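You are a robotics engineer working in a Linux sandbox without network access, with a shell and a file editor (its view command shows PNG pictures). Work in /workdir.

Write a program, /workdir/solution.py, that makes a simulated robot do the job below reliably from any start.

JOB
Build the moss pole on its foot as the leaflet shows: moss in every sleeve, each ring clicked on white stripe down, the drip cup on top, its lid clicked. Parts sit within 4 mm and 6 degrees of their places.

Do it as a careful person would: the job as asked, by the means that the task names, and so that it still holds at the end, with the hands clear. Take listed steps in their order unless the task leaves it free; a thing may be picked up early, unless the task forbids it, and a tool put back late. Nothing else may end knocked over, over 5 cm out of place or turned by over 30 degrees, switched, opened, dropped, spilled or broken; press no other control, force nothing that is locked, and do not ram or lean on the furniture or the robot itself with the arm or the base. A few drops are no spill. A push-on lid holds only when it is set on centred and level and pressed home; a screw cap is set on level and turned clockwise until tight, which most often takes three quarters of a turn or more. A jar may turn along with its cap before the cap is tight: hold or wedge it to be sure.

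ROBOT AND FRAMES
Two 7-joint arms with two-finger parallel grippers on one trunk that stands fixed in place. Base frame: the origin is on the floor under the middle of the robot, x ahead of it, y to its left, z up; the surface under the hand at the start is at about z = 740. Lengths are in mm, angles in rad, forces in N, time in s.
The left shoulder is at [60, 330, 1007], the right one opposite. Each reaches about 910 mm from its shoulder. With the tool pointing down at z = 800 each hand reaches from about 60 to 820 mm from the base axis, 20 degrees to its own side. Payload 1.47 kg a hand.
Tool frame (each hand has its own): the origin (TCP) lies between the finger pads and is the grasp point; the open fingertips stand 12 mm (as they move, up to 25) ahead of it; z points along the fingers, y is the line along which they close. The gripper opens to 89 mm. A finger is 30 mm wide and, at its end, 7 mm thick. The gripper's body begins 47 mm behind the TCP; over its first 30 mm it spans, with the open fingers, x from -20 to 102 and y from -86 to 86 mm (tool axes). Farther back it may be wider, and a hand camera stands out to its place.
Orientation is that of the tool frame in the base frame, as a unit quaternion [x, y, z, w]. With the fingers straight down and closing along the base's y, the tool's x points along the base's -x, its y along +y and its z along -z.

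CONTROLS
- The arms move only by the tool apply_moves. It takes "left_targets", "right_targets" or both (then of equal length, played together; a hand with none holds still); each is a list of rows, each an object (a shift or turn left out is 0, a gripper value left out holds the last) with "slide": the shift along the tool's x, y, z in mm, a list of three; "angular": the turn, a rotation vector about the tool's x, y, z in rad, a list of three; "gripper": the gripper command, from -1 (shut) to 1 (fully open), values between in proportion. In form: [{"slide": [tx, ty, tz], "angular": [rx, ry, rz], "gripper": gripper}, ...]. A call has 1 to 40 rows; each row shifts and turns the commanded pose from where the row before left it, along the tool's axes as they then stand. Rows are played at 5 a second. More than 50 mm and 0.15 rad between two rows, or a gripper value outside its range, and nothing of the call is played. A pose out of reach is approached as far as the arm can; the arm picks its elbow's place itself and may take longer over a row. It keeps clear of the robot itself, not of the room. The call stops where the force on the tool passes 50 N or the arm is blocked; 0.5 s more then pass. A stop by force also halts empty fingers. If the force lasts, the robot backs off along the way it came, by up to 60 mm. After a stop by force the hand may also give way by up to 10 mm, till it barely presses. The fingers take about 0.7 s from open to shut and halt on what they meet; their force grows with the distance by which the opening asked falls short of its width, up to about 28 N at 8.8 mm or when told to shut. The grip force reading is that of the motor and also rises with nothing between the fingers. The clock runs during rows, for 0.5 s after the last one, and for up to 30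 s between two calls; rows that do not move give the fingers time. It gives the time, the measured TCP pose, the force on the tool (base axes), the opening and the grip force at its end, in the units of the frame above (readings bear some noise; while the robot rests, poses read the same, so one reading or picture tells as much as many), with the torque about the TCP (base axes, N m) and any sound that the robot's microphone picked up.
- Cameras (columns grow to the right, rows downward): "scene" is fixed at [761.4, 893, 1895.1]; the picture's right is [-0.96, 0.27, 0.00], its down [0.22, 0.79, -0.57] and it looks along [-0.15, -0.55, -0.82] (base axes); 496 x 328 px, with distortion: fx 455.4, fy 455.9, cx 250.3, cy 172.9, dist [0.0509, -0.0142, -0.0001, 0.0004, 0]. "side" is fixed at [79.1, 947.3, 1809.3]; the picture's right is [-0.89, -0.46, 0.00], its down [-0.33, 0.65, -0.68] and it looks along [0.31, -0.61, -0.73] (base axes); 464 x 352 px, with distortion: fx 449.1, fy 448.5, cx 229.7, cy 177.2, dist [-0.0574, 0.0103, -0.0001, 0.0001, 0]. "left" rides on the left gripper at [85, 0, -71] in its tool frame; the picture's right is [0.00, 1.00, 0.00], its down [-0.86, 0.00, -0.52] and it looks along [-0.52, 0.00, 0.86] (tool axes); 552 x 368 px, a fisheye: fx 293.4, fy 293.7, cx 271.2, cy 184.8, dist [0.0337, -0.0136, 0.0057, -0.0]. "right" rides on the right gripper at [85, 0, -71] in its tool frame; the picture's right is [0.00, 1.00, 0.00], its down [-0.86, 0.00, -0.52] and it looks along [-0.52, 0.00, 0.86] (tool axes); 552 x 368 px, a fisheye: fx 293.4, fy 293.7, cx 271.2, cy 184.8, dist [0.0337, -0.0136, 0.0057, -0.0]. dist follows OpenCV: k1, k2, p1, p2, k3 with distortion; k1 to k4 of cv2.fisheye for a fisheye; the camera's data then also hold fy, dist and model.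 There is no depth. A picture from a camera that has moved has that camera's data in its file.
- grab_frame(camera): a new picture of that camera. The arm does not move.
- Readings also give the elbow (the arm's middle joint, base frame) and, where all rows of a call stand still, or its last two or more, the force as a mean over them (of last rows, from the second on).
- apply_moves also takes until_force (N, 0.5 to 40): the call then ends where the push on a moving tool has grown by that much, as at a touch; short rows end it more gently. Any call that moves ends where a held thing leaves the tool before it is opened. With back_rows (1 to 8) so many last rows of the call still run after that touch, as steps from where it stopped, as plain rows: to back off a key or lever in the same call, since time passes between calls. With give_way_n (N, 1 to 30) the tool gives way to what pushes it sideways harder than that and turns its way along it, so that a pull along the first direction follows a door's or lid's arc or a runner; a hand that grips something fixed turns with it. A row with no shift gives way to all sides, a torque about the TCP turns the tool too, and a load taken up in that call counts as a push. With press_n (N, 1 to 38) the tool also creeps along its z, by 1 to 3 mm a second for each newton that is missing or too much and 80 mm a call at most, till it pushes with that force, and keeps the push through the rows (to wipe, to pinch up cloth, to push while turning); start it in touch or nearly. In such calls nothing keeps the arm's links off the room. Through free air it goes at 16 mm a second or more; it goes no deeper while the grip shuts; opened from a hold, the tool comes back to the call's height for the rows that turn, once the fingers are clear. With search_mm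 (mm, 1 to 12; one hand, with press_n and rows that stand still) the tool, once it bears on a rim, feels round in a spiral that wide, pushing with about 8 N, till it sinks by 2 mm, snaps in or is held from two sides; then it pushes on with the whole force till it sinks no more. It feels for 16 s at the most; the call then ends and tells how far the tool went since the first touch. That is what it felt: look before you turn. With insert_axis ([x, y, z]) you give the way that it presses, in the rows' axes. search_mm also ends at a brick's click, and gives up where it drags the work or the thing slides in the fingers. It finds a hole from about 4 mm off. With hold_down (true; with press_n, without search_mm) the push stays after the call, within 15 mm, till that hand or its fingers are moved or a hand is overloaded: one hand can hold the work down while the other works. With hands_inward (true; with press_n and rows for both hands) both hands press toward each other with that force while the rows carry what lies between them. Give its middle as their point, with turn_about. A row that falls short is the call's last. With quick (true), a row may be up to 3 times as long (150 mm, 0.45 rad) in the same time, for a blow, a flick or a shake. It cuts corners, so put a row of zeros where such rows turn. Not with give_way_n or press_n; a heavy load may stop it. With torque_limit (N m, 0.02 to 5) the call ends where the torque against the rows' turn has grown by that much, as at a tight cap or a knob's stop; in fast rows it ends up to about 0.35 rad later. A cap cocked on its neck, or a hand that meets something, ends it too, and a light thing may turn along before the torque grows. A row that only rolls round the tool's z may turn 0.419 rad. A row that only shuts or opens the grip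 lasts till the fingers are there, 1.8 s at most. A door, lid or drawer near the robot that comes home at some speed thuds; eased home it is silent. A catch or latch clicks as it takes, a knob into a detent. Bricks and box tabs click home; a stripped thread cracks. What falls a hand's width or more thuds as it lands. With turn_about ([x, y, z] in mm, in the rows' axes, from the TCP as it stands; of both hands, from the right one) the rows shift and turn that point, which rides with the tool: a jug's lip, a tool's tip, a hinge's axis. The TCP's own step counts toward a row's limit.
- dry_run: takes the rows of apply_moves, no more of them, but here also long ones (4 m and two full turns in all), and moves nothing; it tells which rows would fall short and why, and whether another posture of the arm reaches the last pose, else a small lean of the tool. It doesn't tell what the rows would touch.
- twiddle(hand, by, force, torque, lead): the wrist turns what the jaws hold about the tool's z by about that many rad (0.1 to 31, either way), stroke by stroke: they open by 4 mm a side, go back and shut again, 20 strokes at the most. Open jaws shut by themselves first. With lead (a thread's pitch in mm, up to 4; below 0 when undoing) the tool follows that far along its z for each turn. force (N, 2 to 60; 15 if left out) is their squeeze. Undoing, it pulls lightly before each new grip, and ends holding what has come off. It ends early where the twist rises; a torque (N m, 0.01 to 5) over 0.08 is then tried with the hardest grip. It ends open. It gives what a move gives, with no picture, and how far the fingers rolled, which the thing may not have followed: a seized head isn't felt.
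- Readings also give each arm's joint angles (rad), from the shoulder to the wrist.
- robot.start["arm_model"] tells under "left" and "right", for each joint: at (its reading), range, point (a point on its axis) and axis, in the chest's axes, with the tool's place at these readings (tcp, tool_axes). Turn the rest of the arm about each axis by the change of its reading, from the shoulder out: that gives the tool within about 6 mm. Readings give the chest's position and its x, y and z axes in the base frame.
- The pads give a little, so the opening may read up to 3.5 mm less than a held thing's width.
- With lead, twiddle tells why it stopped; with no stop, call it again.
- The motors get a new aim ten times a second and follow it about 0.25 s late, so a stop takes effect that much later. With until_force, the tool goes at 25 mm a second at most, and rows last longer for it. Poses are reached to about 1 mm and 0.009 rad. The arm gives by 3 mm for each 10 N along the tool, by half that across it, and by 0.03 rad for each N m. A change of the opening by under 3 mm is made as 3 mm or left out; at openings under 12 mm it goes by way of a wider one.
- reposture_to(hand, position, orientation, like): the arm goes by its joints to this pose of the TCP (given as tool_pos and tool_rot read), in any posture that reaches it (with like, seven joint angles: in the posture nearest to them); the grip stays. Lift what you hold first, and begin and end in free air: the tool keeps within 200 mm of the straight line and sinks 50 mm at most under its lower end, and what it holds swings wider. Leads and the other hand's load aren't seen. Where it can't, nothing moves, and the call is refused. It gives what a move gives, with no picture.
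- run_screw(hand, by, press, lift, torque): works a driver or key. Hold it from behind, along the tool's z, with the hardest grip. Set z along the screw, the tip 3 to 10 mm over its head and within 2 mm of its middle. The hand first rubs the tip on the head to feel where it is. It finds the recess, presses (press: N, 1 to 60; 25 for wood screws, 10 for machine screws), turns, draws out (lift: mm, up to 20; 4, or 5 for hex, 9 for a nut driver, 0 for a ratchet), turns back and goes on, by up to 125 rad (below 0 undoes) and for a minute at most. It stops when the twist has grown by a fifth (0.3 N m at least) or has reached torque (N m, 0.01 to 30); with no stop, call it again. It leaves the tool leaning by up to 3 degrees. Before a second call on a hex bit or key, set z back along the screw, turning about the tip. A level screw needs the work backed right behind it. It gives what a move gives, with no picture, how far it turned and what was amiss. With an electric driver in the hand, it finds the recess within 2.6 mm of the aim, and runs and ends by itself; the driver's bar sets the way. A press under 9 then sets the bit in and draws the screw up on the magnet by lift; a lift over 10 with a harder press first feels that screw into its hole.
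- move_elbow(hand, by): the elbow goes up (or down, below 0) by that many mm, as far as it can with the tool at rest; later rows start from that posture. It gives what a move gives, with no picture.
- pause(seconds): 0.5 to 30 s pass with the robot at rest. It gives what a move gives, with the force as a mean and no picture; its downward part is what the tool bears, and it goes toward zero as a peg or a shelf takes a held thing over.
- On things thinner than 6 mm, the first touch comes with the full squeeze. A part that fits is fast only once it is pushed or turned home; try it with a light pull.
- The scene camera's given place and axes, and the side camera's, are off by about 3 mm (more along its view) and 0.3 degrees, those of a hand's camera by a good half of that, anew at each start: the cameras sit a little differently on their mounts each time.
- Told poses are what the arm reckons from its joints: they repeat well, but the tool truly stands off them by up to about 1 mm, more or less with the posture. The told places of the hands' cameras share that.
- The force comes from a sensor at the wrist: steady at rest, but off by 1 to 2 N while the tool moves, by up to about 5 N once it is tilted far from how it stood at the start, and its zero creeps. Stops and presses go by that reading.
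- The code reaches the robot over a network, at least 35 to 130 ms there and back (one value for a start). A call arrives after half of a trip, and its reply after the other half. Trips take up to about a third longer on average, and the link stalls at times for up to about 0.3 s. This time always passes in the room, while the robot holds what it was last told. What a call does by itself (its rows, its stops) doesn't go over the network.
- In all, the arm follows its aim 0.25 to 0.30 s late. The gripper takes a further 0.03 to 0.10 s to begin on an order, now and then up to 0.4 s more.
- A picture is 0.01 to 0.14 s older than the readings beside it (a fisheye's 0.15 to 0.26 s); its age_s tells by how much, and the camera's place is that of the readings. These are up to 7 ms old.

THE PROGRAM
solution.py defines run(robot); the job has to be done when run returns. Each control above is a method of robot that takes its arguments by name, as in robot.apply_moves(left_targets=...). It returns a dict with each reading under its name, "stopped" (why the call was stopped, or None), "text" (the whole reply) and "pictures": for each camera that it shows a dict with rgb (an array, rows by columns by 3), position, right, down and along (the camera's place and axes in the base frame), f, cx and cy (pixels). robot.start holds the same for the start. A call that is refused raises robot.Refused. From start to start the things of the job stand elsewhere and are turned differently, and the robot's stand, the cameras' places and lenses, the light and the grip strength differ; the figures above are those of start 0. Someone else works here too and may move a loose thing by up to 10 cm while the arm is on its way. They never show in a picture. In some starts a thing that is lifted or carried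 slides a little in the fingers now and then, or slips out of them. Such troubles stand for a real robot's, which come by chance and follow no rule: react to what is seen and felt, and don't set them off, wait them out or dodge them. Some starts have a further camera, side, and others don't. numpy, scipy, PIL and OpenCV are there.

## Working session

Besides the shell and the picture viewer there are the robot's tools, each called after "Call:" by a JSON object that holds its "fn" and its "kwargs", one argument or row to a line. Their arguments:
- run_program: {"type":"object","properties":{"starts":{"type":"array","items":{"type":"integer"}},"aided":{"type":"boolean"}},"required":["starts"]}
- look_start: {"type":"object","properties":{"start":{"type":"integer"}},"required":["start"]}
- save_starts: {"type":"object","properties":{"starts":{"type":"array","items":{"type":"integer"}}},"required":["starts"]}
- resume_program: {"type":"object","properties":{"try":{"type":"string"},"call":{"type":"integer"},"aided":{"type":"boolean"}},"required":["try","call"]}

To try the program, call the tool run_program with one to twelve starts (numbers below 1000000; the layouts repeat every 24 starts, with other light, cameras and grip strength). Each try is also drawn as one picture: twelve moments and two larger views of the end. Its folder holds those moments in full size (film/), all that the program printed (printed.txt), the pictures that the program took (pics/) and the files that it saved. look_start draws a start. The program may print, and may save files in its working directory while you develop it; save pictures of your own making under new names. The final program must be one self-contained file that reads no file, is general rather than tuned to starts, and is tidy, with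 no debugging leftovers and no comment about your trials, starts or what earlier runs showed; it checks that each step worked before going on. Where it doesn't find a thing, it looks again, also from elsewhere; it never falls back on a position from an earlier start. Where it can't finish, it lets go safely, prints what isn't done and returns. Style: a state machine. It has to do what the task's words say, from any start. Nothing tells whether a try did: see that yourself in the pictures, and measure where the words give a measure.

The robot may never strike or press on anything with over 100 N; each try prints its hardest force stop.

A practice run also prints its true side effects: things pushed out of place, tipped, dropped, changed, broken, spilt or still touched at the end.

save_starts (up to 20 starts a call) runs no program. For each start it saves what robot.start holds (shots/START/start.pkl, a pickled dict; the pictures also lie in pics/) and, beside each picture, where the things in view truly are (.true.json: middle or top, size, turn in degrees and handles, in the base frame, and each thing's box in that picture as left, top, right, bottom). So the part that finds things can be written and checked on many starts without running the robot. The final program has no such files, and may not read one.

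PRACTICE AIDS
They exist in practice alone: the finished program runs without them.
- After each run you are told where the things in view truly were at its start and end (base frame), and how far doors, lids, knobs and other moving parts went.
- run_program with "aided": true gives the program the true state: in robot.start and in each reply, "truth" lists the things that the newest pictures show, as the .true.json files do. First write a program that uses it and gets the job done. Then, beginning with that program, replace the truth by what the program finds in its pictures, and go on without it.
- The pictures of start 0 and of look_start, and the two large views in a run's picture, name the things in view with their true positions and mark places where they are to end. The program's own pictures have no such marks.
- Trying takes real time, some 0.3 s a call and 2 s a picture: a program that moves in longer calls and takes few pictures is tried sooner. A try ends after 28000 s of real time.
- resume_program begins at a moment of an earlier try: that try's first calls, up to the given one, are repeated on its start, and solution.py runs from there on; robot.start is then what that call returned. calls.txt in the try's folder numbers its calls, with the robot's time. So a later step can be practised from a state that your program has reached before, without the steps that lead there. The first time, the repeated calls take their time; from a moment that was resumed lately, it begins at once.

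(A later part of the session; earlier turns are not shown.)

View /workdir/v/scene0.png

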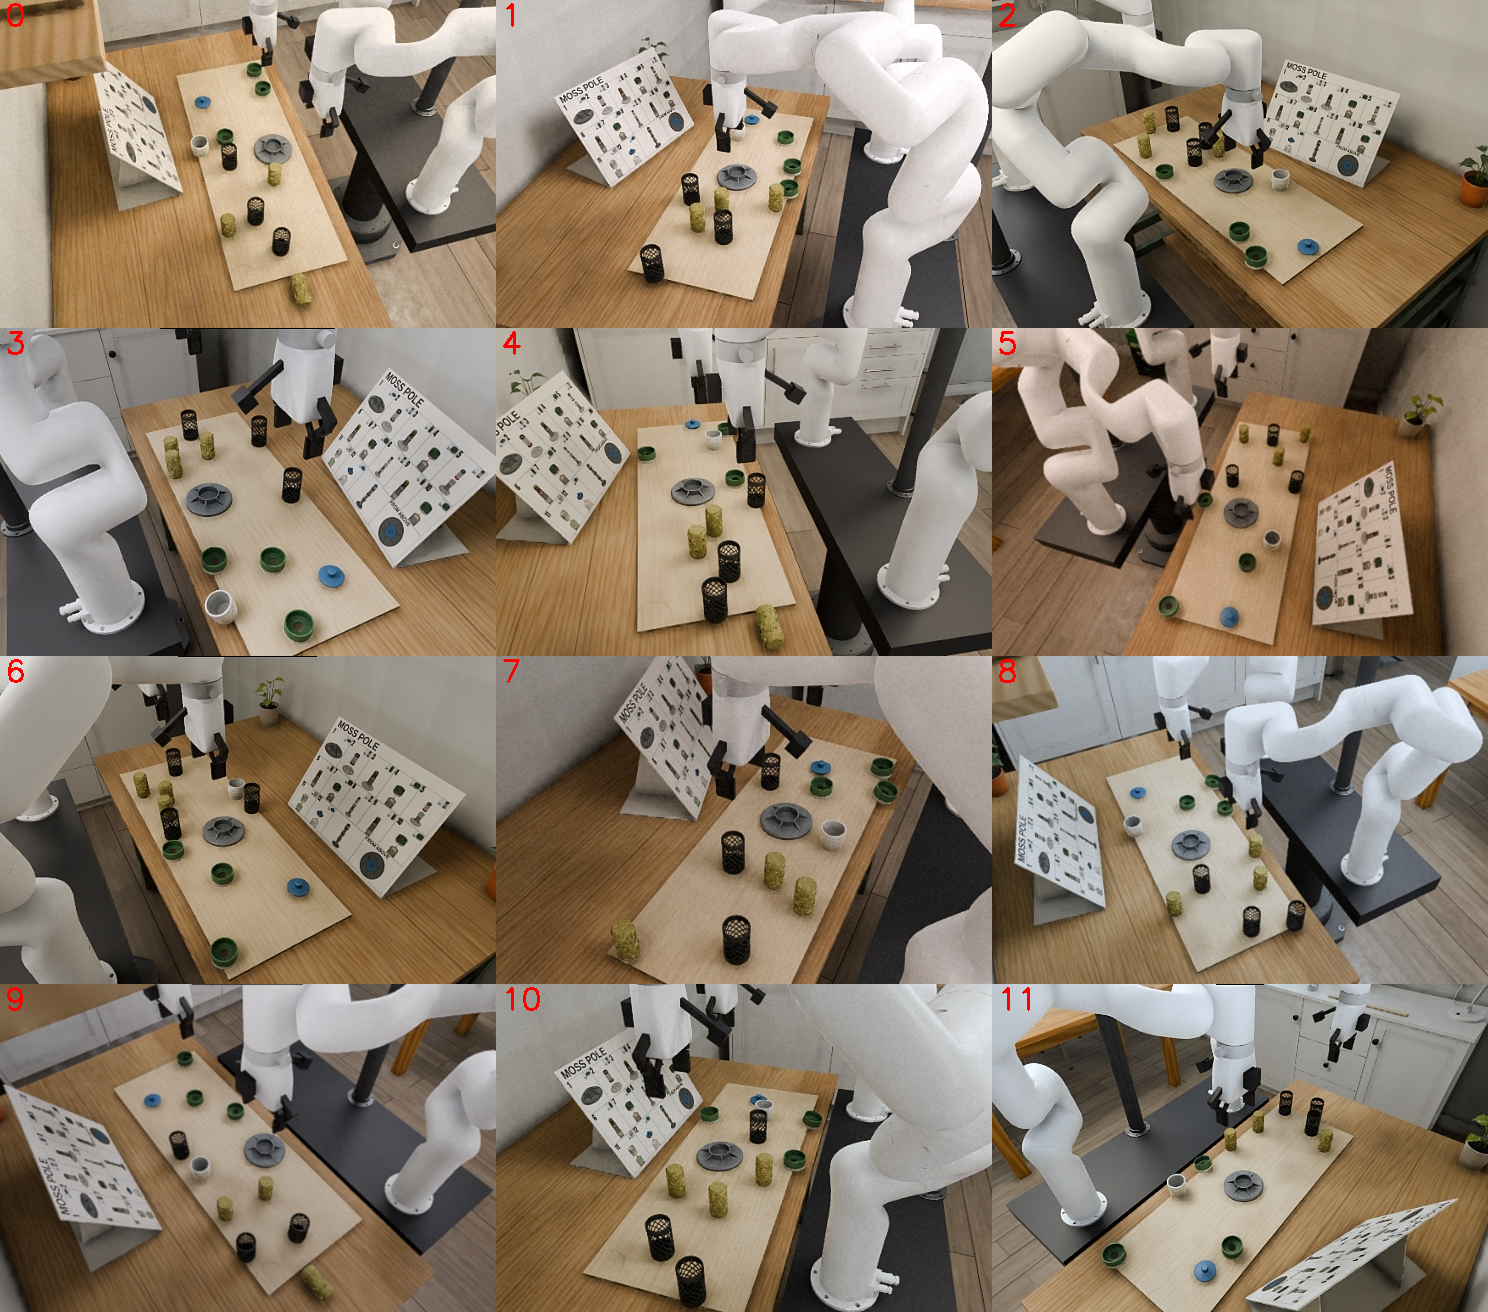

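View /workdir/v/a.png

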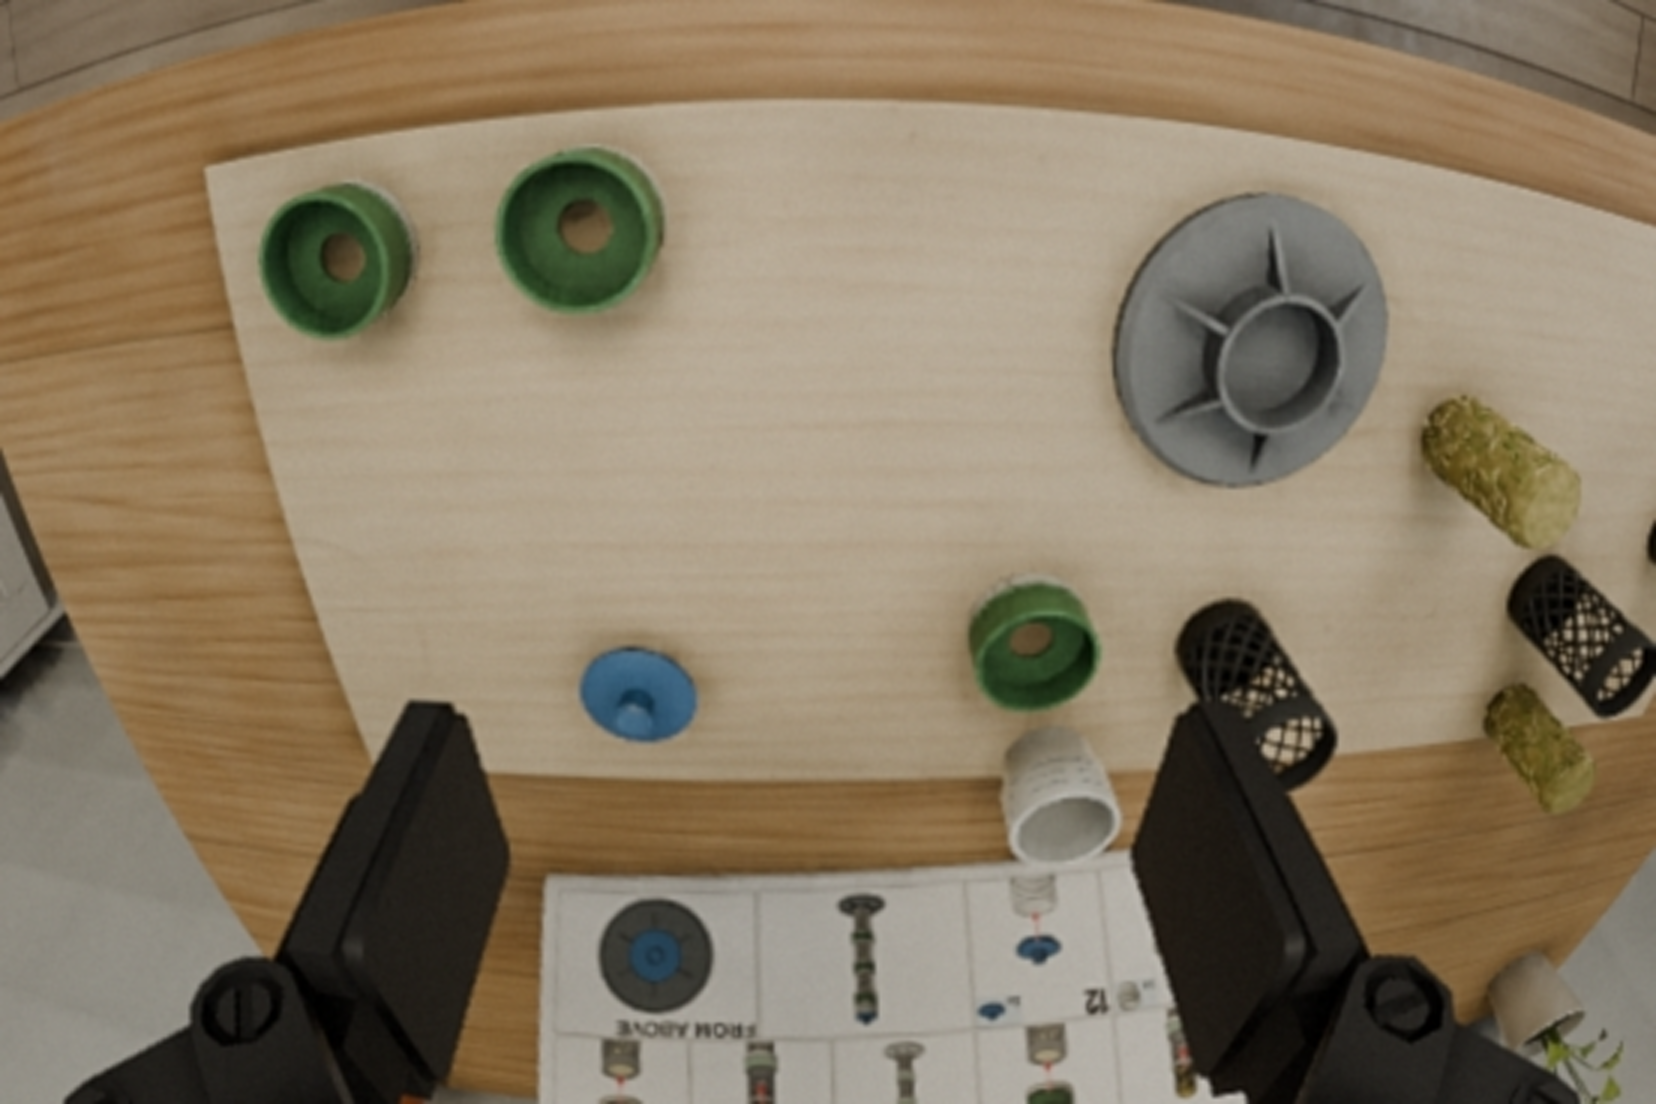

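```bash
cd /workdir; grep -o '{"name": "[a-z ]*leaflet[^}]*}' shots/*/pics/000_scene.true.json | head -20
cat > base.py <<'E'
import numpy as np, cv2, pickle
from scipy.spatial.transform import Rotation as Rot

def unit(v):
    v=np.asarray(v,float); return v/np.linalg.norm(v)
def frame(z,y):
    z=unit(z); y=np.asarray(y,float); y=unit(y-z*(y@z)); return np.column_stack([np.cross(y,z),y,z])
def down(yaw=0.0,pitch=0.0):
    return Rot.from_euler('z',yaw).as_matrix()@Rot.from_euler('y',-pitch).as_matrix()@np.diag([-1.,1,-1])
class B:
    def __init__(s,robot):
        s.r=robot; s.last=robot.start; s.n=0
    def pose(s,h):
        return np.array(s.last[h+'_tool_pos'],float),Rot.from_quat(s.last[h+'_tool_rot']).as_matrix()
    def rows(s,h,p,R=None,step=45,astep=0.14,grip=None):
        p0,R0=s.pose(h); R=R0 if R is None else R; p=np.asarray(p,float)
        rv=Rot.from_matrix(R0.T@R).as_rotvec()
        n=max(1,int(np.ceil(max(np.linalg.norm(p-p0)/step,np.linalg.norm(rv)/astep))))
        out=[]
        for i in range(n):
            Ri=R0@Rot.from_rotvec(rv*i/n).as_matrix()
            row={'slide':(Ri.T@(p-p0)/n).tolist(),'angular':(rv/n).tolist()}
            if grip is not None: row['gripper']=grip
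            out.append(row)
        return out
    def go(s,h,p,R=None,step=45,astep=0.14,grip=None,**k):
        rows=s.rows(h,p,R,step,astep,grip)
        while rows:
            s.last=s.r.apply_moves(**{h+'_targets':rows[:40]},**k); rows=rows[40:]
        p1,R1=s.pose(h)
        print('go',h,np.round(p,1),'->',p1,'F',s.last[h+'_ft_force'],'w',s.last[h+'_grip_width'],'q',s.last[h+'_joint angles'],s.last['stopped'])
        return s.last
    def grip(s,h,w):
        s.last=s.r.apply_moves(**{h+'_targets':[{'gripper':max(-1,min(1,w/44.5-1))}]})
        print('grip',h,w,s.last[h+'_grip_width'],s.last[h+'_grip_force'])
    def snap(s,c,name):
        r=s.r.grab_frame(camera=c); p=r['pictures'][c]
        cv2.imwrite(name+'.png',p['rgb'][:,:,::-1]); pickle.dump(p,open(name+'.pkl','wb')); return p
E
cat base.py > solution.py; cat >> solution.py <<'E'
def run(robot):
    b=B(robot)
    print(robot.start['truth'])
    b.go('left',[400,300,1080])
    print(b.last['text']); print(b.last.keys())
    C=np.array([878,-149,873.])
    n=unit([-0.81,0,0.59]); up=unit([0.59,0,0.81])
    for i,(dy,du,d) in enumerate([(0,0,290),(-100,50,190),(100,50,190),(100,-40,190),(-100,-40,190)]):
        cam=C+n*d+up*du+np.array([0,dy,0])
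        R=down(0,np.arctan2(0.81,0.59)-np.arctan2(.52,.86)+0.15)
        b.go('right',cam-R@np.array([85,0,-71]),R)
        robot.pause(seconds=0.5)
        b.snap('right',f'leaf{i}')
    b.go('right',[400,-250,1000],down())
    for i,(x,y) in enumerate([(385,-296),(550,-277),(529,-393),(488,-59)]):
        b.go('right',[x,y,900],down())
        b.go('right',[x,y,830],down())
        robot.pause(seconds=0.5)
        b.snap('right',f'part{i}')
        b.go('right',[x,y,900],down())
    b.go('right',[400,-300,1050],down())
    for i,(x,y) in enumerate([(448,196),(343,43)]):
        b.go('left',[x,y,950],down())
        b.go('left',[x,y,870],down())
        robot.pause(seconds=0.5)
        b.snap('left',f'partl{i}')
        b.go('left',[x,y,950],down())
E
```

```text
shots/1/pics/000_scene.true.json:{"name": "moss pole leaflet", "centre": [878.0, -149.0, 873.0], "size": [420.0, 193.0, 265.0], "yaw": -106.0, "tilt": 0, "foot_top_z": [740.0, 1005.0], "box": [57, 46, 198, 188]}
shots/10/pics/000_scene.true.json:{"name": "moss pole leaflet", "centre": [680.0, -35.0, 873.0], "size": [420.0, 193.0, 265.0], "yaw": -92.0, "tilt": 0, "foot_top_z": [740.0, 1005.0], "box": [57, 42, 207, 196]}
shots/11/pics/000_scene.true.json:{"name": "moss pole leaflet", "centre": [751.0, -83.0, 873.0], "size": [420.0, 193.0, 265.0], "yaw": -109.0, "tilt": 0, "foot_top_z": [740.0, 1005.0], "box": [253, 214, 468, 348]}
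shots/12/pics/000_scene.true.json:{"name": "moss pole leaflet", "centre": [715.0, -79.0, 873.0], "size": [420.0, 193.0, 265.0], "yaw": -104.0, "tilt": 0, "foot_top_z": [740.0, 1005.0], "box": [318, 52, 441, 234]}
shots/13/pics/000_scene.true.json:{"name": "moss pole leaflet", "centre": [671.0, -348.0, 873.0], "size": [420.0, 193.0, 265.0], "yaw": -90.0, "tilt": 0, "foot_top_z": [740.0, 1005.0], "box": [226, 173, 390, 347]}
shots/14/pics/000_scene.true.json:{"name": "moss pole leaflet", "centre": [689.0, -263.0, 873.0], "size": [420.0, 193.0, 265.0], "yaw": -87.0, "tilt": 0, "foot_top_z": [740.0, 1005.0], "box": [195, -1, 314, 120]}
shots/17/pics/000_scene.true.json:{"name": "moss pole leaflet", "centre": [769.0, -57.0, 873.0], "size": [420.0, 193.0, 265.0], "yaw": -83.0, "tilt": 0, "foot_top_z": [740.0, 1005.0], "box": [271, 61, 442, 220]}
shots/20/pics/000_scene.true.json:{"name": "moss pole leaflet", "centre": [757.0, -215.0, 873.0], "size": [420.0, 193.0, 265.0], "yaw": -109.0, "tilt": 0, "foot_top_z": [740.0, 1005.0], "box": [240, 205, 495, 349]}
shots/21/pics/000_scene.true.json:{"name": "moss pole leaflet", "centre": [720.0, -252.0, 873.0], "size": [420.0, 193.0, 265.0], "yaw": -83.0, "tilt": 0, "foot_top_z": [740.0, 1005.0], "box": [323, 87, 515, 296]}
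shots/23/pics/000_scene.true.json:{"name": "moss pole leaflet", "centre": [755.0, -152.0, 873.0], "size": [420.0, 193.0, 265.0], "yaw": -72.0, "tilt": 0, "foot_top_z": [740.0, 1005.0], "box": [290, 63, 481, 255]}
shots/3/pics/000_scene.true.json:{"name": "moss pole leaflet", "centre": [775.0, -309.0, 873.0], "size": [420.0, 193.0, 265.0], "yaw": -101.0, "tilt": 0, "foot_top_z": [740.0, 1005.0], "box": [322, 37, 507, 242]}
shots/4/pics/000_scene.true.json:{"name": "moss pole leaflet", "centre": [827.0, -157.0, 873.0], "size": [420.0, 193.0, 265.0], "yaw": -107.0, "tilt": 0, "foot_top_z": [740.0, 1005.0], "box": [-19, 41, 135, 218]}
shots/7/pics/000_scene.true.json:{"name": "moss pole leaflet", "centre": [789.0, -129.0, 873.0], "size": [420.0, 193.0, 265.0], "yaw": -70.0, "tilt": 0, "foot_top_z": [740.0, 1005.0], "box": [117, -2, 217, 165]}
shots/8/pics/000_scene.true.json:{"name": "moss pole leaflet", "centre": [850.0, -111.0, 873.0], "size": [420.0, 193.0, 265.0], "yaw": -101.0, "tilt": 0, "foot_top_z": [740.0, 1005.0], "box": [22, 98, 114, 271]}
shots/9/pics/000_scene.true.json:{"name": "moss pole leaflet", "centre": [742.0, -200.0, 873.0], "size": [420.0, 193.0, 265.0], "yaw": -93.0, "tilt": 0, "foot_top_z": [740.0, 1005.0], "box": [3, 101, 163, 290]}
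```

Call:
{"fn": "run_program", "kwargs": {
  "starts": [1],
  "aided": true
}}

```text
start 1: the program ran to its end; ended at 56 s after 48 calls; force stops 0; side effects: none; picture: runs/003_start1/film.png
truly, at the start (base frame, mm): cast pole foot middle [488.0, -59.0, 763.0], turned 143.0 degrees; black mesh sleeve middle [572.0, 356.0, 791.0], turned 150.0 degrees; pressed moss core middle [526.0, 178.0, 788.0], turned -165.0 degrees; black mesh sleeve middle [583.0, 77.0, 791.0], turned 130.0 degrees; pressed moss core middle [484.0, 99.0, 788.0], turned 19.0 degrees; black mesh sleeve middle [448.0, 196.0, 791.0], turned -14.0 degrees; pressed moss core middle [343.0, 43.0, 788.0], turned 37.0 degrees; white drip cup middle [550.0, -277.0, 774.0], turned -147.0 degrees; green joining ring middle [332.0, -142.0, 763.0], turned -41.0 degrees; green joining ring middle [321.0, -35.0, 763.0], turned 166.0 degrees; green joining ring middle [385.0, -296.0, 763.0], turned -165.0 degrees; blue drip lid middle [529.0, -393.0, 762.0], turned -133.0 degrees; moss pole kit board middle [480.0, -61.0, 744.0], turned -91.0 degrees; moss pole leaflet middle [878.0, -149.0, 873.0], turned -106.0 degrees
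truly, at the end (base frame, mm): cast pole foot middle [488.0, -59.0, 763.0], turned 143.0 degrees; black mesh sleeve middle [572.0, 356.0, 791.0], turned 150.0 degrees; pressed moss core middle [526.0, 178.0, 788.0], turned -165.0 degrees; black mesh sleeve middle [583.0, 77.0, 791.0], turned 130.0 degrees; pressed moss core middle [484.0, 99.0, 788.0], turned 19.0 degrees; black mesh sleeve middle [448.0, 196.0, 791.0], turned -14.0 degrees; pressed moss core middle [343.0, 43.0, 788.0], turned 37.0 degrees; white drip cup middle [550.0, -277.0, 774.0], turned -147.0 degrees; green joining ring middle [332.0, -142.0, 763.0], turned -41.0 degrees; green joining ring middle [321.0, -35.0, 763.0], turned 166.0 degrees; green joining ring middle [385.0, -296.0, 763.0], turned -165.0 degrees; blue drip lid middle [529.0, -393.0, 762.0], turned -133.0 degrees; moss pole kit board middle [480.0, -61.0, 744.0], turned -91.0 degrees
, 0.2] w 88.8 q [1.632, -1.484, -1.129, 2.512, -1.161, 1.758, -2.084] None
go right [ 385 -296  830] -> [ 384.9 -295.5  829.7] F [0.0, 0.1, 0.3] w 88.8 q [1.592, -1.541, -1.339, 2.597, -1.353, 1.665, -2.082] None
go right [ 385 -296  900] -> [ 384.7 -295.8  900.6] F [0.1, 0.6, 0.1] w 88.8 q [1.63, -1.494, -1.126, 2.517, -1.157, 1.758, -2.08] None
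go right [ 550 -277  900] -> [ 550.1 -278.3  899.9] F [-0.2, 0.0, 0.0] w 88.8 q [2.056, -1.367, -1.333, 1.955, -1.297, 1.709, -2.222] None
go right [ 550 -277  830] -> [ 549.6 -276.7  830.3] F [0.0, 0.0, 0.2] w 88.8 q [2.042, -1.45, -1.457, 2.014, -1.41, 1.621, -2.217] None
go right [ 550 -277  900] -> [ 550.2 -277.6  899.8] F [0.2, 0.1, -0.2] w 88.8 q [2.058, -1.372, -1.333, 1.95, -1.293, 1.71, -2.232] None
go right [ 529 -393  900] -> [ 528.4 -392.5  900.6] F [0.2, 0.4, -0.1] w 88.8 q [1.778, -1.422, -1.286, 2.026, -1.314, 1.754, -2.436] None
go right [ 529 -393  830] -> [ 528.8 -393.3  830. ] F [-0.4, 0.1, 0.5] w 88.8 q [1.756, -1.499, -1.424, 2.086, -1.431, 1.665, -2.424] None
go right [ 529 -393  900] -> [ 528.6 -392.5  900.3] F [0.0, 0.1, -0.2] w 88.8 q [1.775, -1.421, -1.29, 2.03, -1.312, 1.749, -2.436] None
go right [488 -59 900] -> [489.  -59.8 899.2] F [0.0, 0.1, 0.2] w 88.8 q [2.531, -1.276, -1.401, 1.902, -1.236, 1.627, -1.815] None
go right [488 -59 830] -> [487.  -58.5 830.6] F [0.0, 0.2, 0.2] w 88.8 q [2.531, -1.349, -1.522, 1.963, -1.344, 1.534, -1.791] None
go right [488 -59 900] -> [488.3 -59.9 900.5] F [0.4, -0.3, 0.2] w 88.8 q [2.529, -1.276, -1.398, 1.904, -1.236, 1.627, -1.813] None
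go right [ 400 -300 1050] -> [ 398.7 -298.1 1050.4] F [0.1, 0.1, 0.2] w 88.8 q [1.845, -1.354, -0.827, 2.14, -0.934, 2.03, -2.063] None
go left [448 196 950] -> [448.2 196.5 949.2] F [-0.1, 0.2, -0.1] w 88.8 q [0.782, -0.19, -0.428, 2.278, -0.093, 1.044, -2.735] None
go left [448 196 870] -> [447.5 195.2 870.7] F [-0.4, 0.4, -0.1] w 88.8 q [0.777, -0.065, -0.442, 2.407, -0.037, 0.791, -2.779] None
go left [448 196 950] -> [448.4 196.3 950. ] F [-0.2, -0.1, 0.2] w 88.8 q [0.763, -0.197, -0.41, 2.285, -0.091, 1.033, -2.737] None
go left [343  43 950] -> [342.5  42.5 950.1] F [-0.5, 0.5, -0.3] w 88.8 q [0.929, -0.201, -0.127, 2.304, -0.03, 1.042, -2.325] None
go left [343  43 870] -> [343.1  43.4 869.5] F [-0.2, 0.3, 0.0] w 88.8 q [0.92, -0.077, -0.127, 2.431, -0.014, 0.789, -2.34] None
go left [343  43 950] -> [343.2  44.1 950.4] F [0.3, -0.1, -0.3] w 88.8 q [0.983, -0.213, -0.183, 2.314, -0.04, 1.031, -2.311] None
```

```bash
cd /workdir; ls -R runs/003_start1 | head -70; head -c 6000 runs/003_start1/printed.txt | tail -c 3500; cat runs/003_start1/calls.txt | head
```

```text
runs/003_start1:
calls.txt
film
film.png
leaf0.pkl
leaf0.png
leaf1.pkl
leaf1.png
leaf2.pkl
leaf2.png
leaf3.pkl
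leaf3.png
leaf4.pkl
leaf4.png
part0.pkl
part0.png
part1.pkl
part1.png
part2.pkl
part2.png
part3.pkl
part3.png
partl0.pkl
partl0.png
partl1.pkl
partl1.png
pics
printed.txt
solution.py

runs/003_start1/film:
00_0s.png
01_5s.png
02_11s.png
03_16s.png
04_23s.png
05_29s.png
06_29s.png
07_35s.png
08_40s.png
09_45s.png
10_52s.png
11_56s.png

runs/003_start1/pics:
000_left.json
000_left.png
000_right.json
000_right.png
000_scene.json
000_scene.png
000_side.json
000_side.png
005_right.json
005_right.png
008_right.json
008_right.png
012_right.json
012_right.png
015_right.json
015_right.png
019_right.json
019_right.png
025_right.json
025_right.png
031_right.json
031_right.png
037_right.json
037_right.png
043_right.json

right_tool_pos: [540.6, -266.0, 1009.2]
right_tool_rot: [0.0, 1.0, 0.0, 0.0]
right_ft_force: [0.1, 0.2, 0.1]
right_torque: [-0.02, 0.02, 0.0]
right_grip_width: 88.8
right_grip_force: 0.1
right_joint angles: [1.913, -0.614, -1.457, 1.852, -0.62, 1.407, -2.545]
right_elbow: [164.1, -466.9, 1250.0]
left joints allow a turn about the tool's z of: [1.396, -6.283]
chest position: [-0.2, -0.1, 1006.9]
chest axes: [[1.0, 0.0, 0.0], [0.0, 1.0, 0.0], [0.0, 0.0, 1.0]]
dict_keys(['stopped', 'text', 'clock', 'left_tool_pos', 'left_tool_rot', 'left_ft_force', 'left_torque', 'left_grip_width', 'left_grip_force', 'left_joint angles', 'left_elbow', 'right_tool_pos', 'right_tool_rot', 'right_ft_force', 'right_torque', 'right_grip_width', 'right_grip_force', 'right_joint angles', 'right_elbow', "left joints allow a turn about the tool's z of", 'chest position', 'chest axes', 'truth', 'pictures'])
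go right [ 753.1 -149.  1027.4] -> [ 752.7 -149.6 1027.3] F [-0.2, -0.1, -1.3] w 88.8 q [2.681, -0.785, -1.97, 1.375, -1.108, 1.038, -2.321] None
go right [ 863.4 -249.  1008.9] -> [ 864.  -248.3 1009.6] F [-0.2, 0.0, -0.9] w 88.8 q [2.915, -1.121, -2.053, 0.693, -1.136, 1.127, -2.726] None
go right [ 863.4  -49.  1008.9] -> [ 862.1 -188.6 1008.8] F [-0.2, 0.1, -0.9] w 88.8 q [3.061, -1.299, -1.527, 0.524, -1.714, 1.326, -2.683] None
go right [810.4 -49.  936.2] -> [810.5 -51.1 936.9] F [-0.5, 0.3, -0.8] w 88.8 q [3.067, -1.346, -1.621, 0.876, -1.77, 1.302, -2.299] None
go right [ 810.4 -249.   936.2] -> [ 810.6 -247.3  935.2] F [-0.2, -0.1, -0.8] w 88.8 q [2.515, -1.372, -1.52, 1.3, -1.744, 1.248, -2.414] None
go right [ 400 -250 1000] -> [ 399.4 -251.6 1001. ] F [0.0, 0.1, -0.2] w 88.8 q [1.84, -1.3, -0.953, 2.26, -0.949, 1.831, -2.011] None
go right [ 385 -296  900] -> [ 386.2 -297.5  899.8] F [0.0, 0.1, 0.2] w 88.8 q [1.632, -1.484, -1.129, 2.512, -1.161, 1.758, -2.084] None
go right [ 385 -296  830] -> [ 384.9 -295.5  829.7] F [0.0, 0.1, 0.3] w 88.8 q [1.592, -1.541, -1.339, 2.597, -1.353, 1.665, -2.082] None
go right [ 385 -296  900] -> [ 384.7 -295.8  900.6] F [0.1, 0.6, 0.1] w 88.8 q [1.63, -1.494, -1.126, 2.517, -1.157, 1.758, -2.08] None
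go right [ 550 -277  900] -> [ 550.1 -278.3  899.9] F [-0.2, 0.0, 0.0] w 88.8 q [2.056, -1.367, -1.333, 1.955, -1.297, 1.709, -2.222] None
go right [ 550 -277  830] -> [ 549.6 -276.7  830.3] F [0.0, 0.0, 0.2] w 88.8 q [2.042, -1.45, -1.457, 2.014, -1.41, 1.621, -2.217] None
go right [ 550 -277  900] -> [ 550.2 -277.6  899.8] F [0.2, 0.1, -0.2] w 88.8 q [2.058, -1.372, -1.333, 1.95, -1.293, 1.71, -2.232] None
go right [ 529 -393  900] -> [ 528.4 -392.5  900.6] F [0.2, 0.4, -0.1] w 88.8 q [1.778, -1.422, -1.286, 2.026, -1.314, 1.754, -2.436] None
go right [ 529 -393  830] -> [ 528.8 -393.3  830. ] F [-0.4, 0.1, 0.5] w 88.8 q [1.756, -1.499, -1.424, 2.086, -1.431, 1.665, -2.424] None
go right [ 529 -393  900] -> [ 528.6 -392.5  900.3] F [0.0, 0.1, -0.2] w 88.8 q [1.775, -1.421, -1.29, 2.03, -1.312, 1.749, -2.436] None
go right [488 -59 900] -> [489.  -59.8 899.2] F [0.0, 0.1, 0.2] w 88.8 q [2.531, -1.276, -1.401, 1.902, -1.236, 1.627, -1.815] None
go right [488 -59 830] -> [487.  -58.5 830.6] F [0.0, 0.2, 0.2] w 88.8 q [2.531, -1.349, -1.522, 1.963, -1.344, 1.534, -1.791] None
go right [488 -59 900] -> [488.3 -59.9 900.5] F [0.4, -0.3, 0.2] w 88.8 q [2.529, -1.276, -1.398, 1.904, -1.236, 1.627, -1.813] None
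go right [ 400 -300 1050] -> [ 398.7 -298.1 1050.4] F [0.1, 0.1, 0.2] w 88.8 q [1.845, -1.354, -0.827, 2.14, -0.934,1 2.2 s apply_moves
2 4.1 s apply_moves
3 5.2 s pause
4 5.3 s grab_frame
5 6.9 s apply_moves
6 8.0 s pause
7 8.1 s grab_frame
8 9.6 s apply_moves
9 10.8 s pause
10 10.9 s grab_frame
```

```bash
cd /workdir; cat > rect.py <<'E'
import numpy as np, cv2, pickle
def project(p,P):
    d=np.asarray(P,float)-p['position']
    x,y,z=d@p['right'],d@p['down'],d@p['along']
    k=p['dist']
    if p['model']=='fisheye':
        r=np.hypot(x,y)+1e-9; t=np.arctan2(r,z); td=t*(1+k[0]*t**2+k[1]*t**4+k[2]*t**6+k[3]*t**8)
        return np.stack([p['cx']+p['f']*td*x/r,p['cy']+p['fy']*td*y/r],-1)
    x=x/z;y=y/z;r2=x*x+y*y;g=1+k[0]*r2+k[1]*r2**2+k[4]*r2**3
    return np.stack([p['cx']+p['f']*(x*g+2*k[2]*x*y+k[3]*(r2+2*x*x)),p['cy']+p['fy']*(y*g+k[2]*(r2+2*y*y)+2*k[3]*x*y)],-1)
E
python - <<'E'
import cv2,numpy as np
ims=[cv2.resize(cv2.rotate(cv2.imread(f'/workdir/runs/003_start1/leaf{i}.png'),cv2.ROTATE_180),None,fx=2.6,fy=2.6,interpolation=cv2.INTER_CUBIC) for i in range(5)]
for i in range(5): cv2.imwrite(f'/workdir/v/l{i}.png',ims[i])
ims=[cv2.resize(cv2.imread(f'/workdir/runs/003_start1/{n}.png'),None,fx=1.3,fy=1.3,interpolation=cv2.INTER_CUBIC) for n in ['part0','part1','part2','part3','partl0','partl1']]
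cv2.imwrite('/workdir/v/a.png',np.vstack([np.hstack(ims[i*2:i*2+2]) for i in range(3)]))
E
```

```text
(no output)
```

View /workdir/v/l0.png

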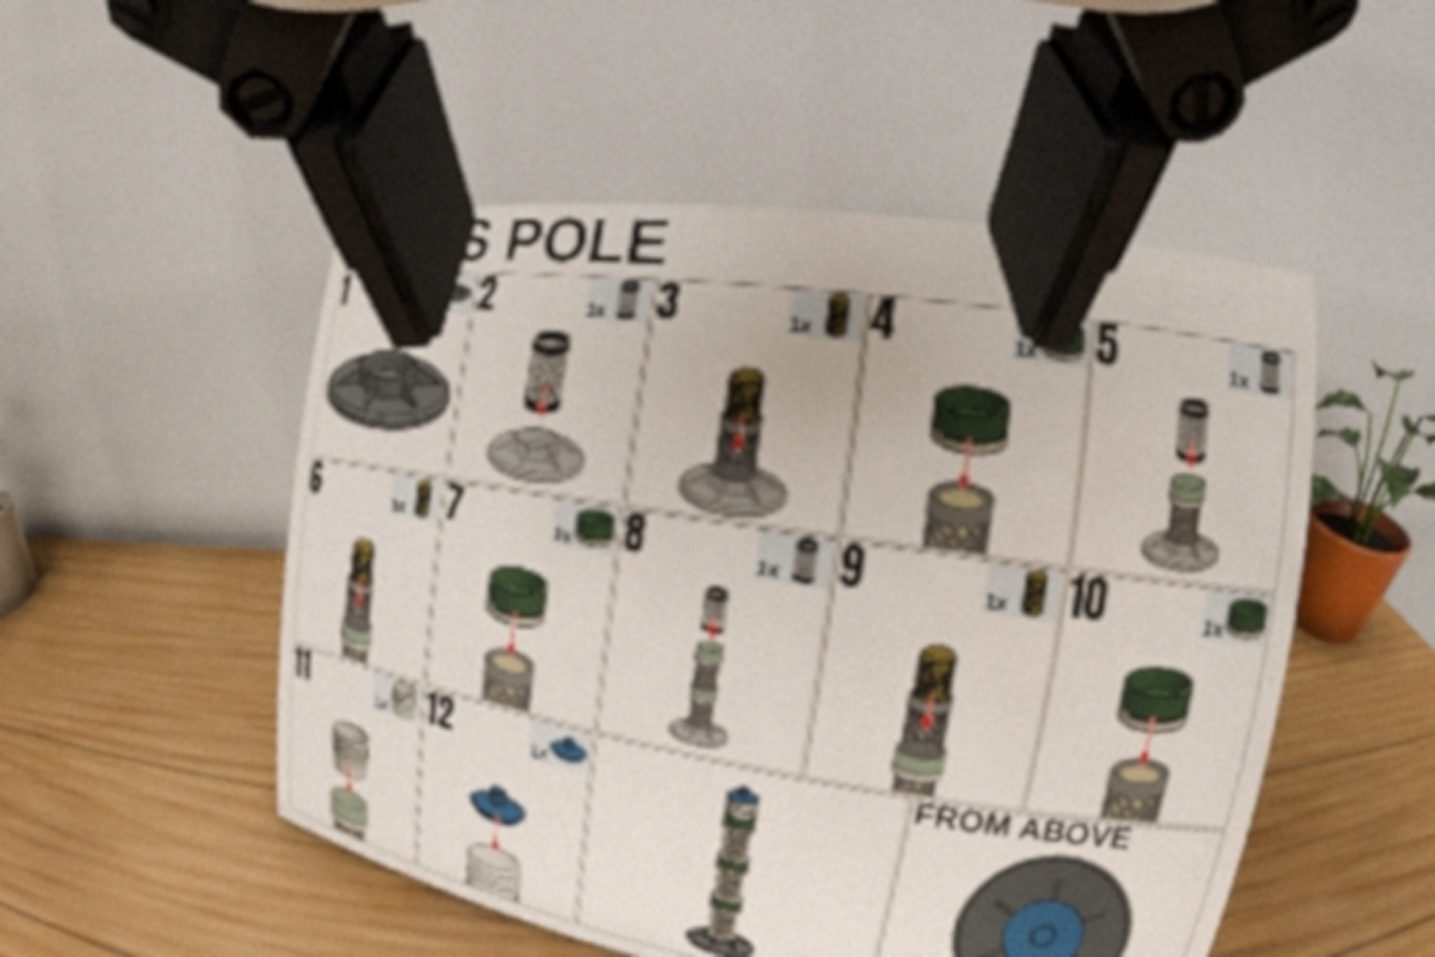

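View /workdir/v/a.png

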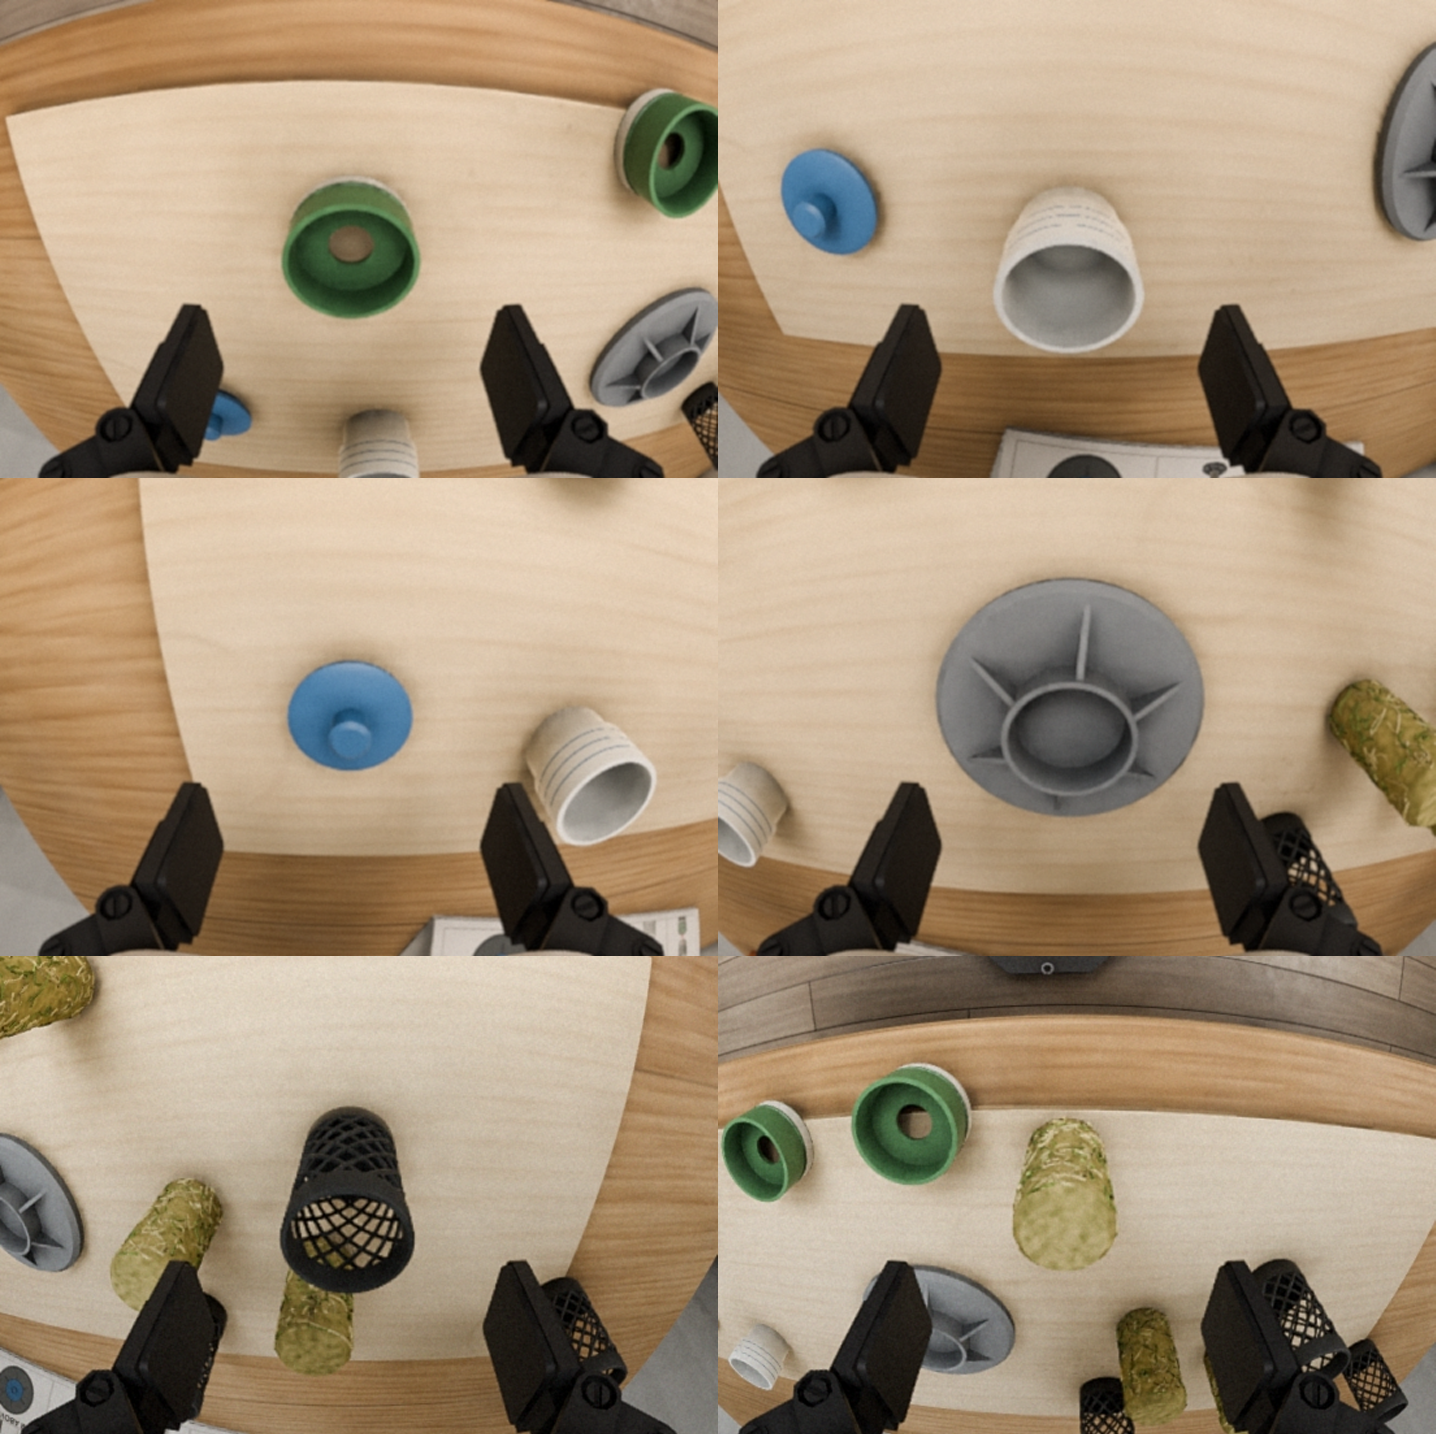

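```bash
cd /workdir; python - <<'E'
import cv2,numpy as np
ims=[cv2.resize(cv2.rotate(cv2.imread(f'/workdir/runs/003_start1/leaf{i}.png'),cv2.ROTATE_180),None,fx=1.5,fy=1.5,interpolation=cv2.INTER_CUBIC) for i in range(1,5)]
cv2.imwrite('/workdir/v/a.png',np.vstack([np.hstack(ims[i*2:i*2+2]) for i in range(2)]))
E
```

```text
(no output)
```

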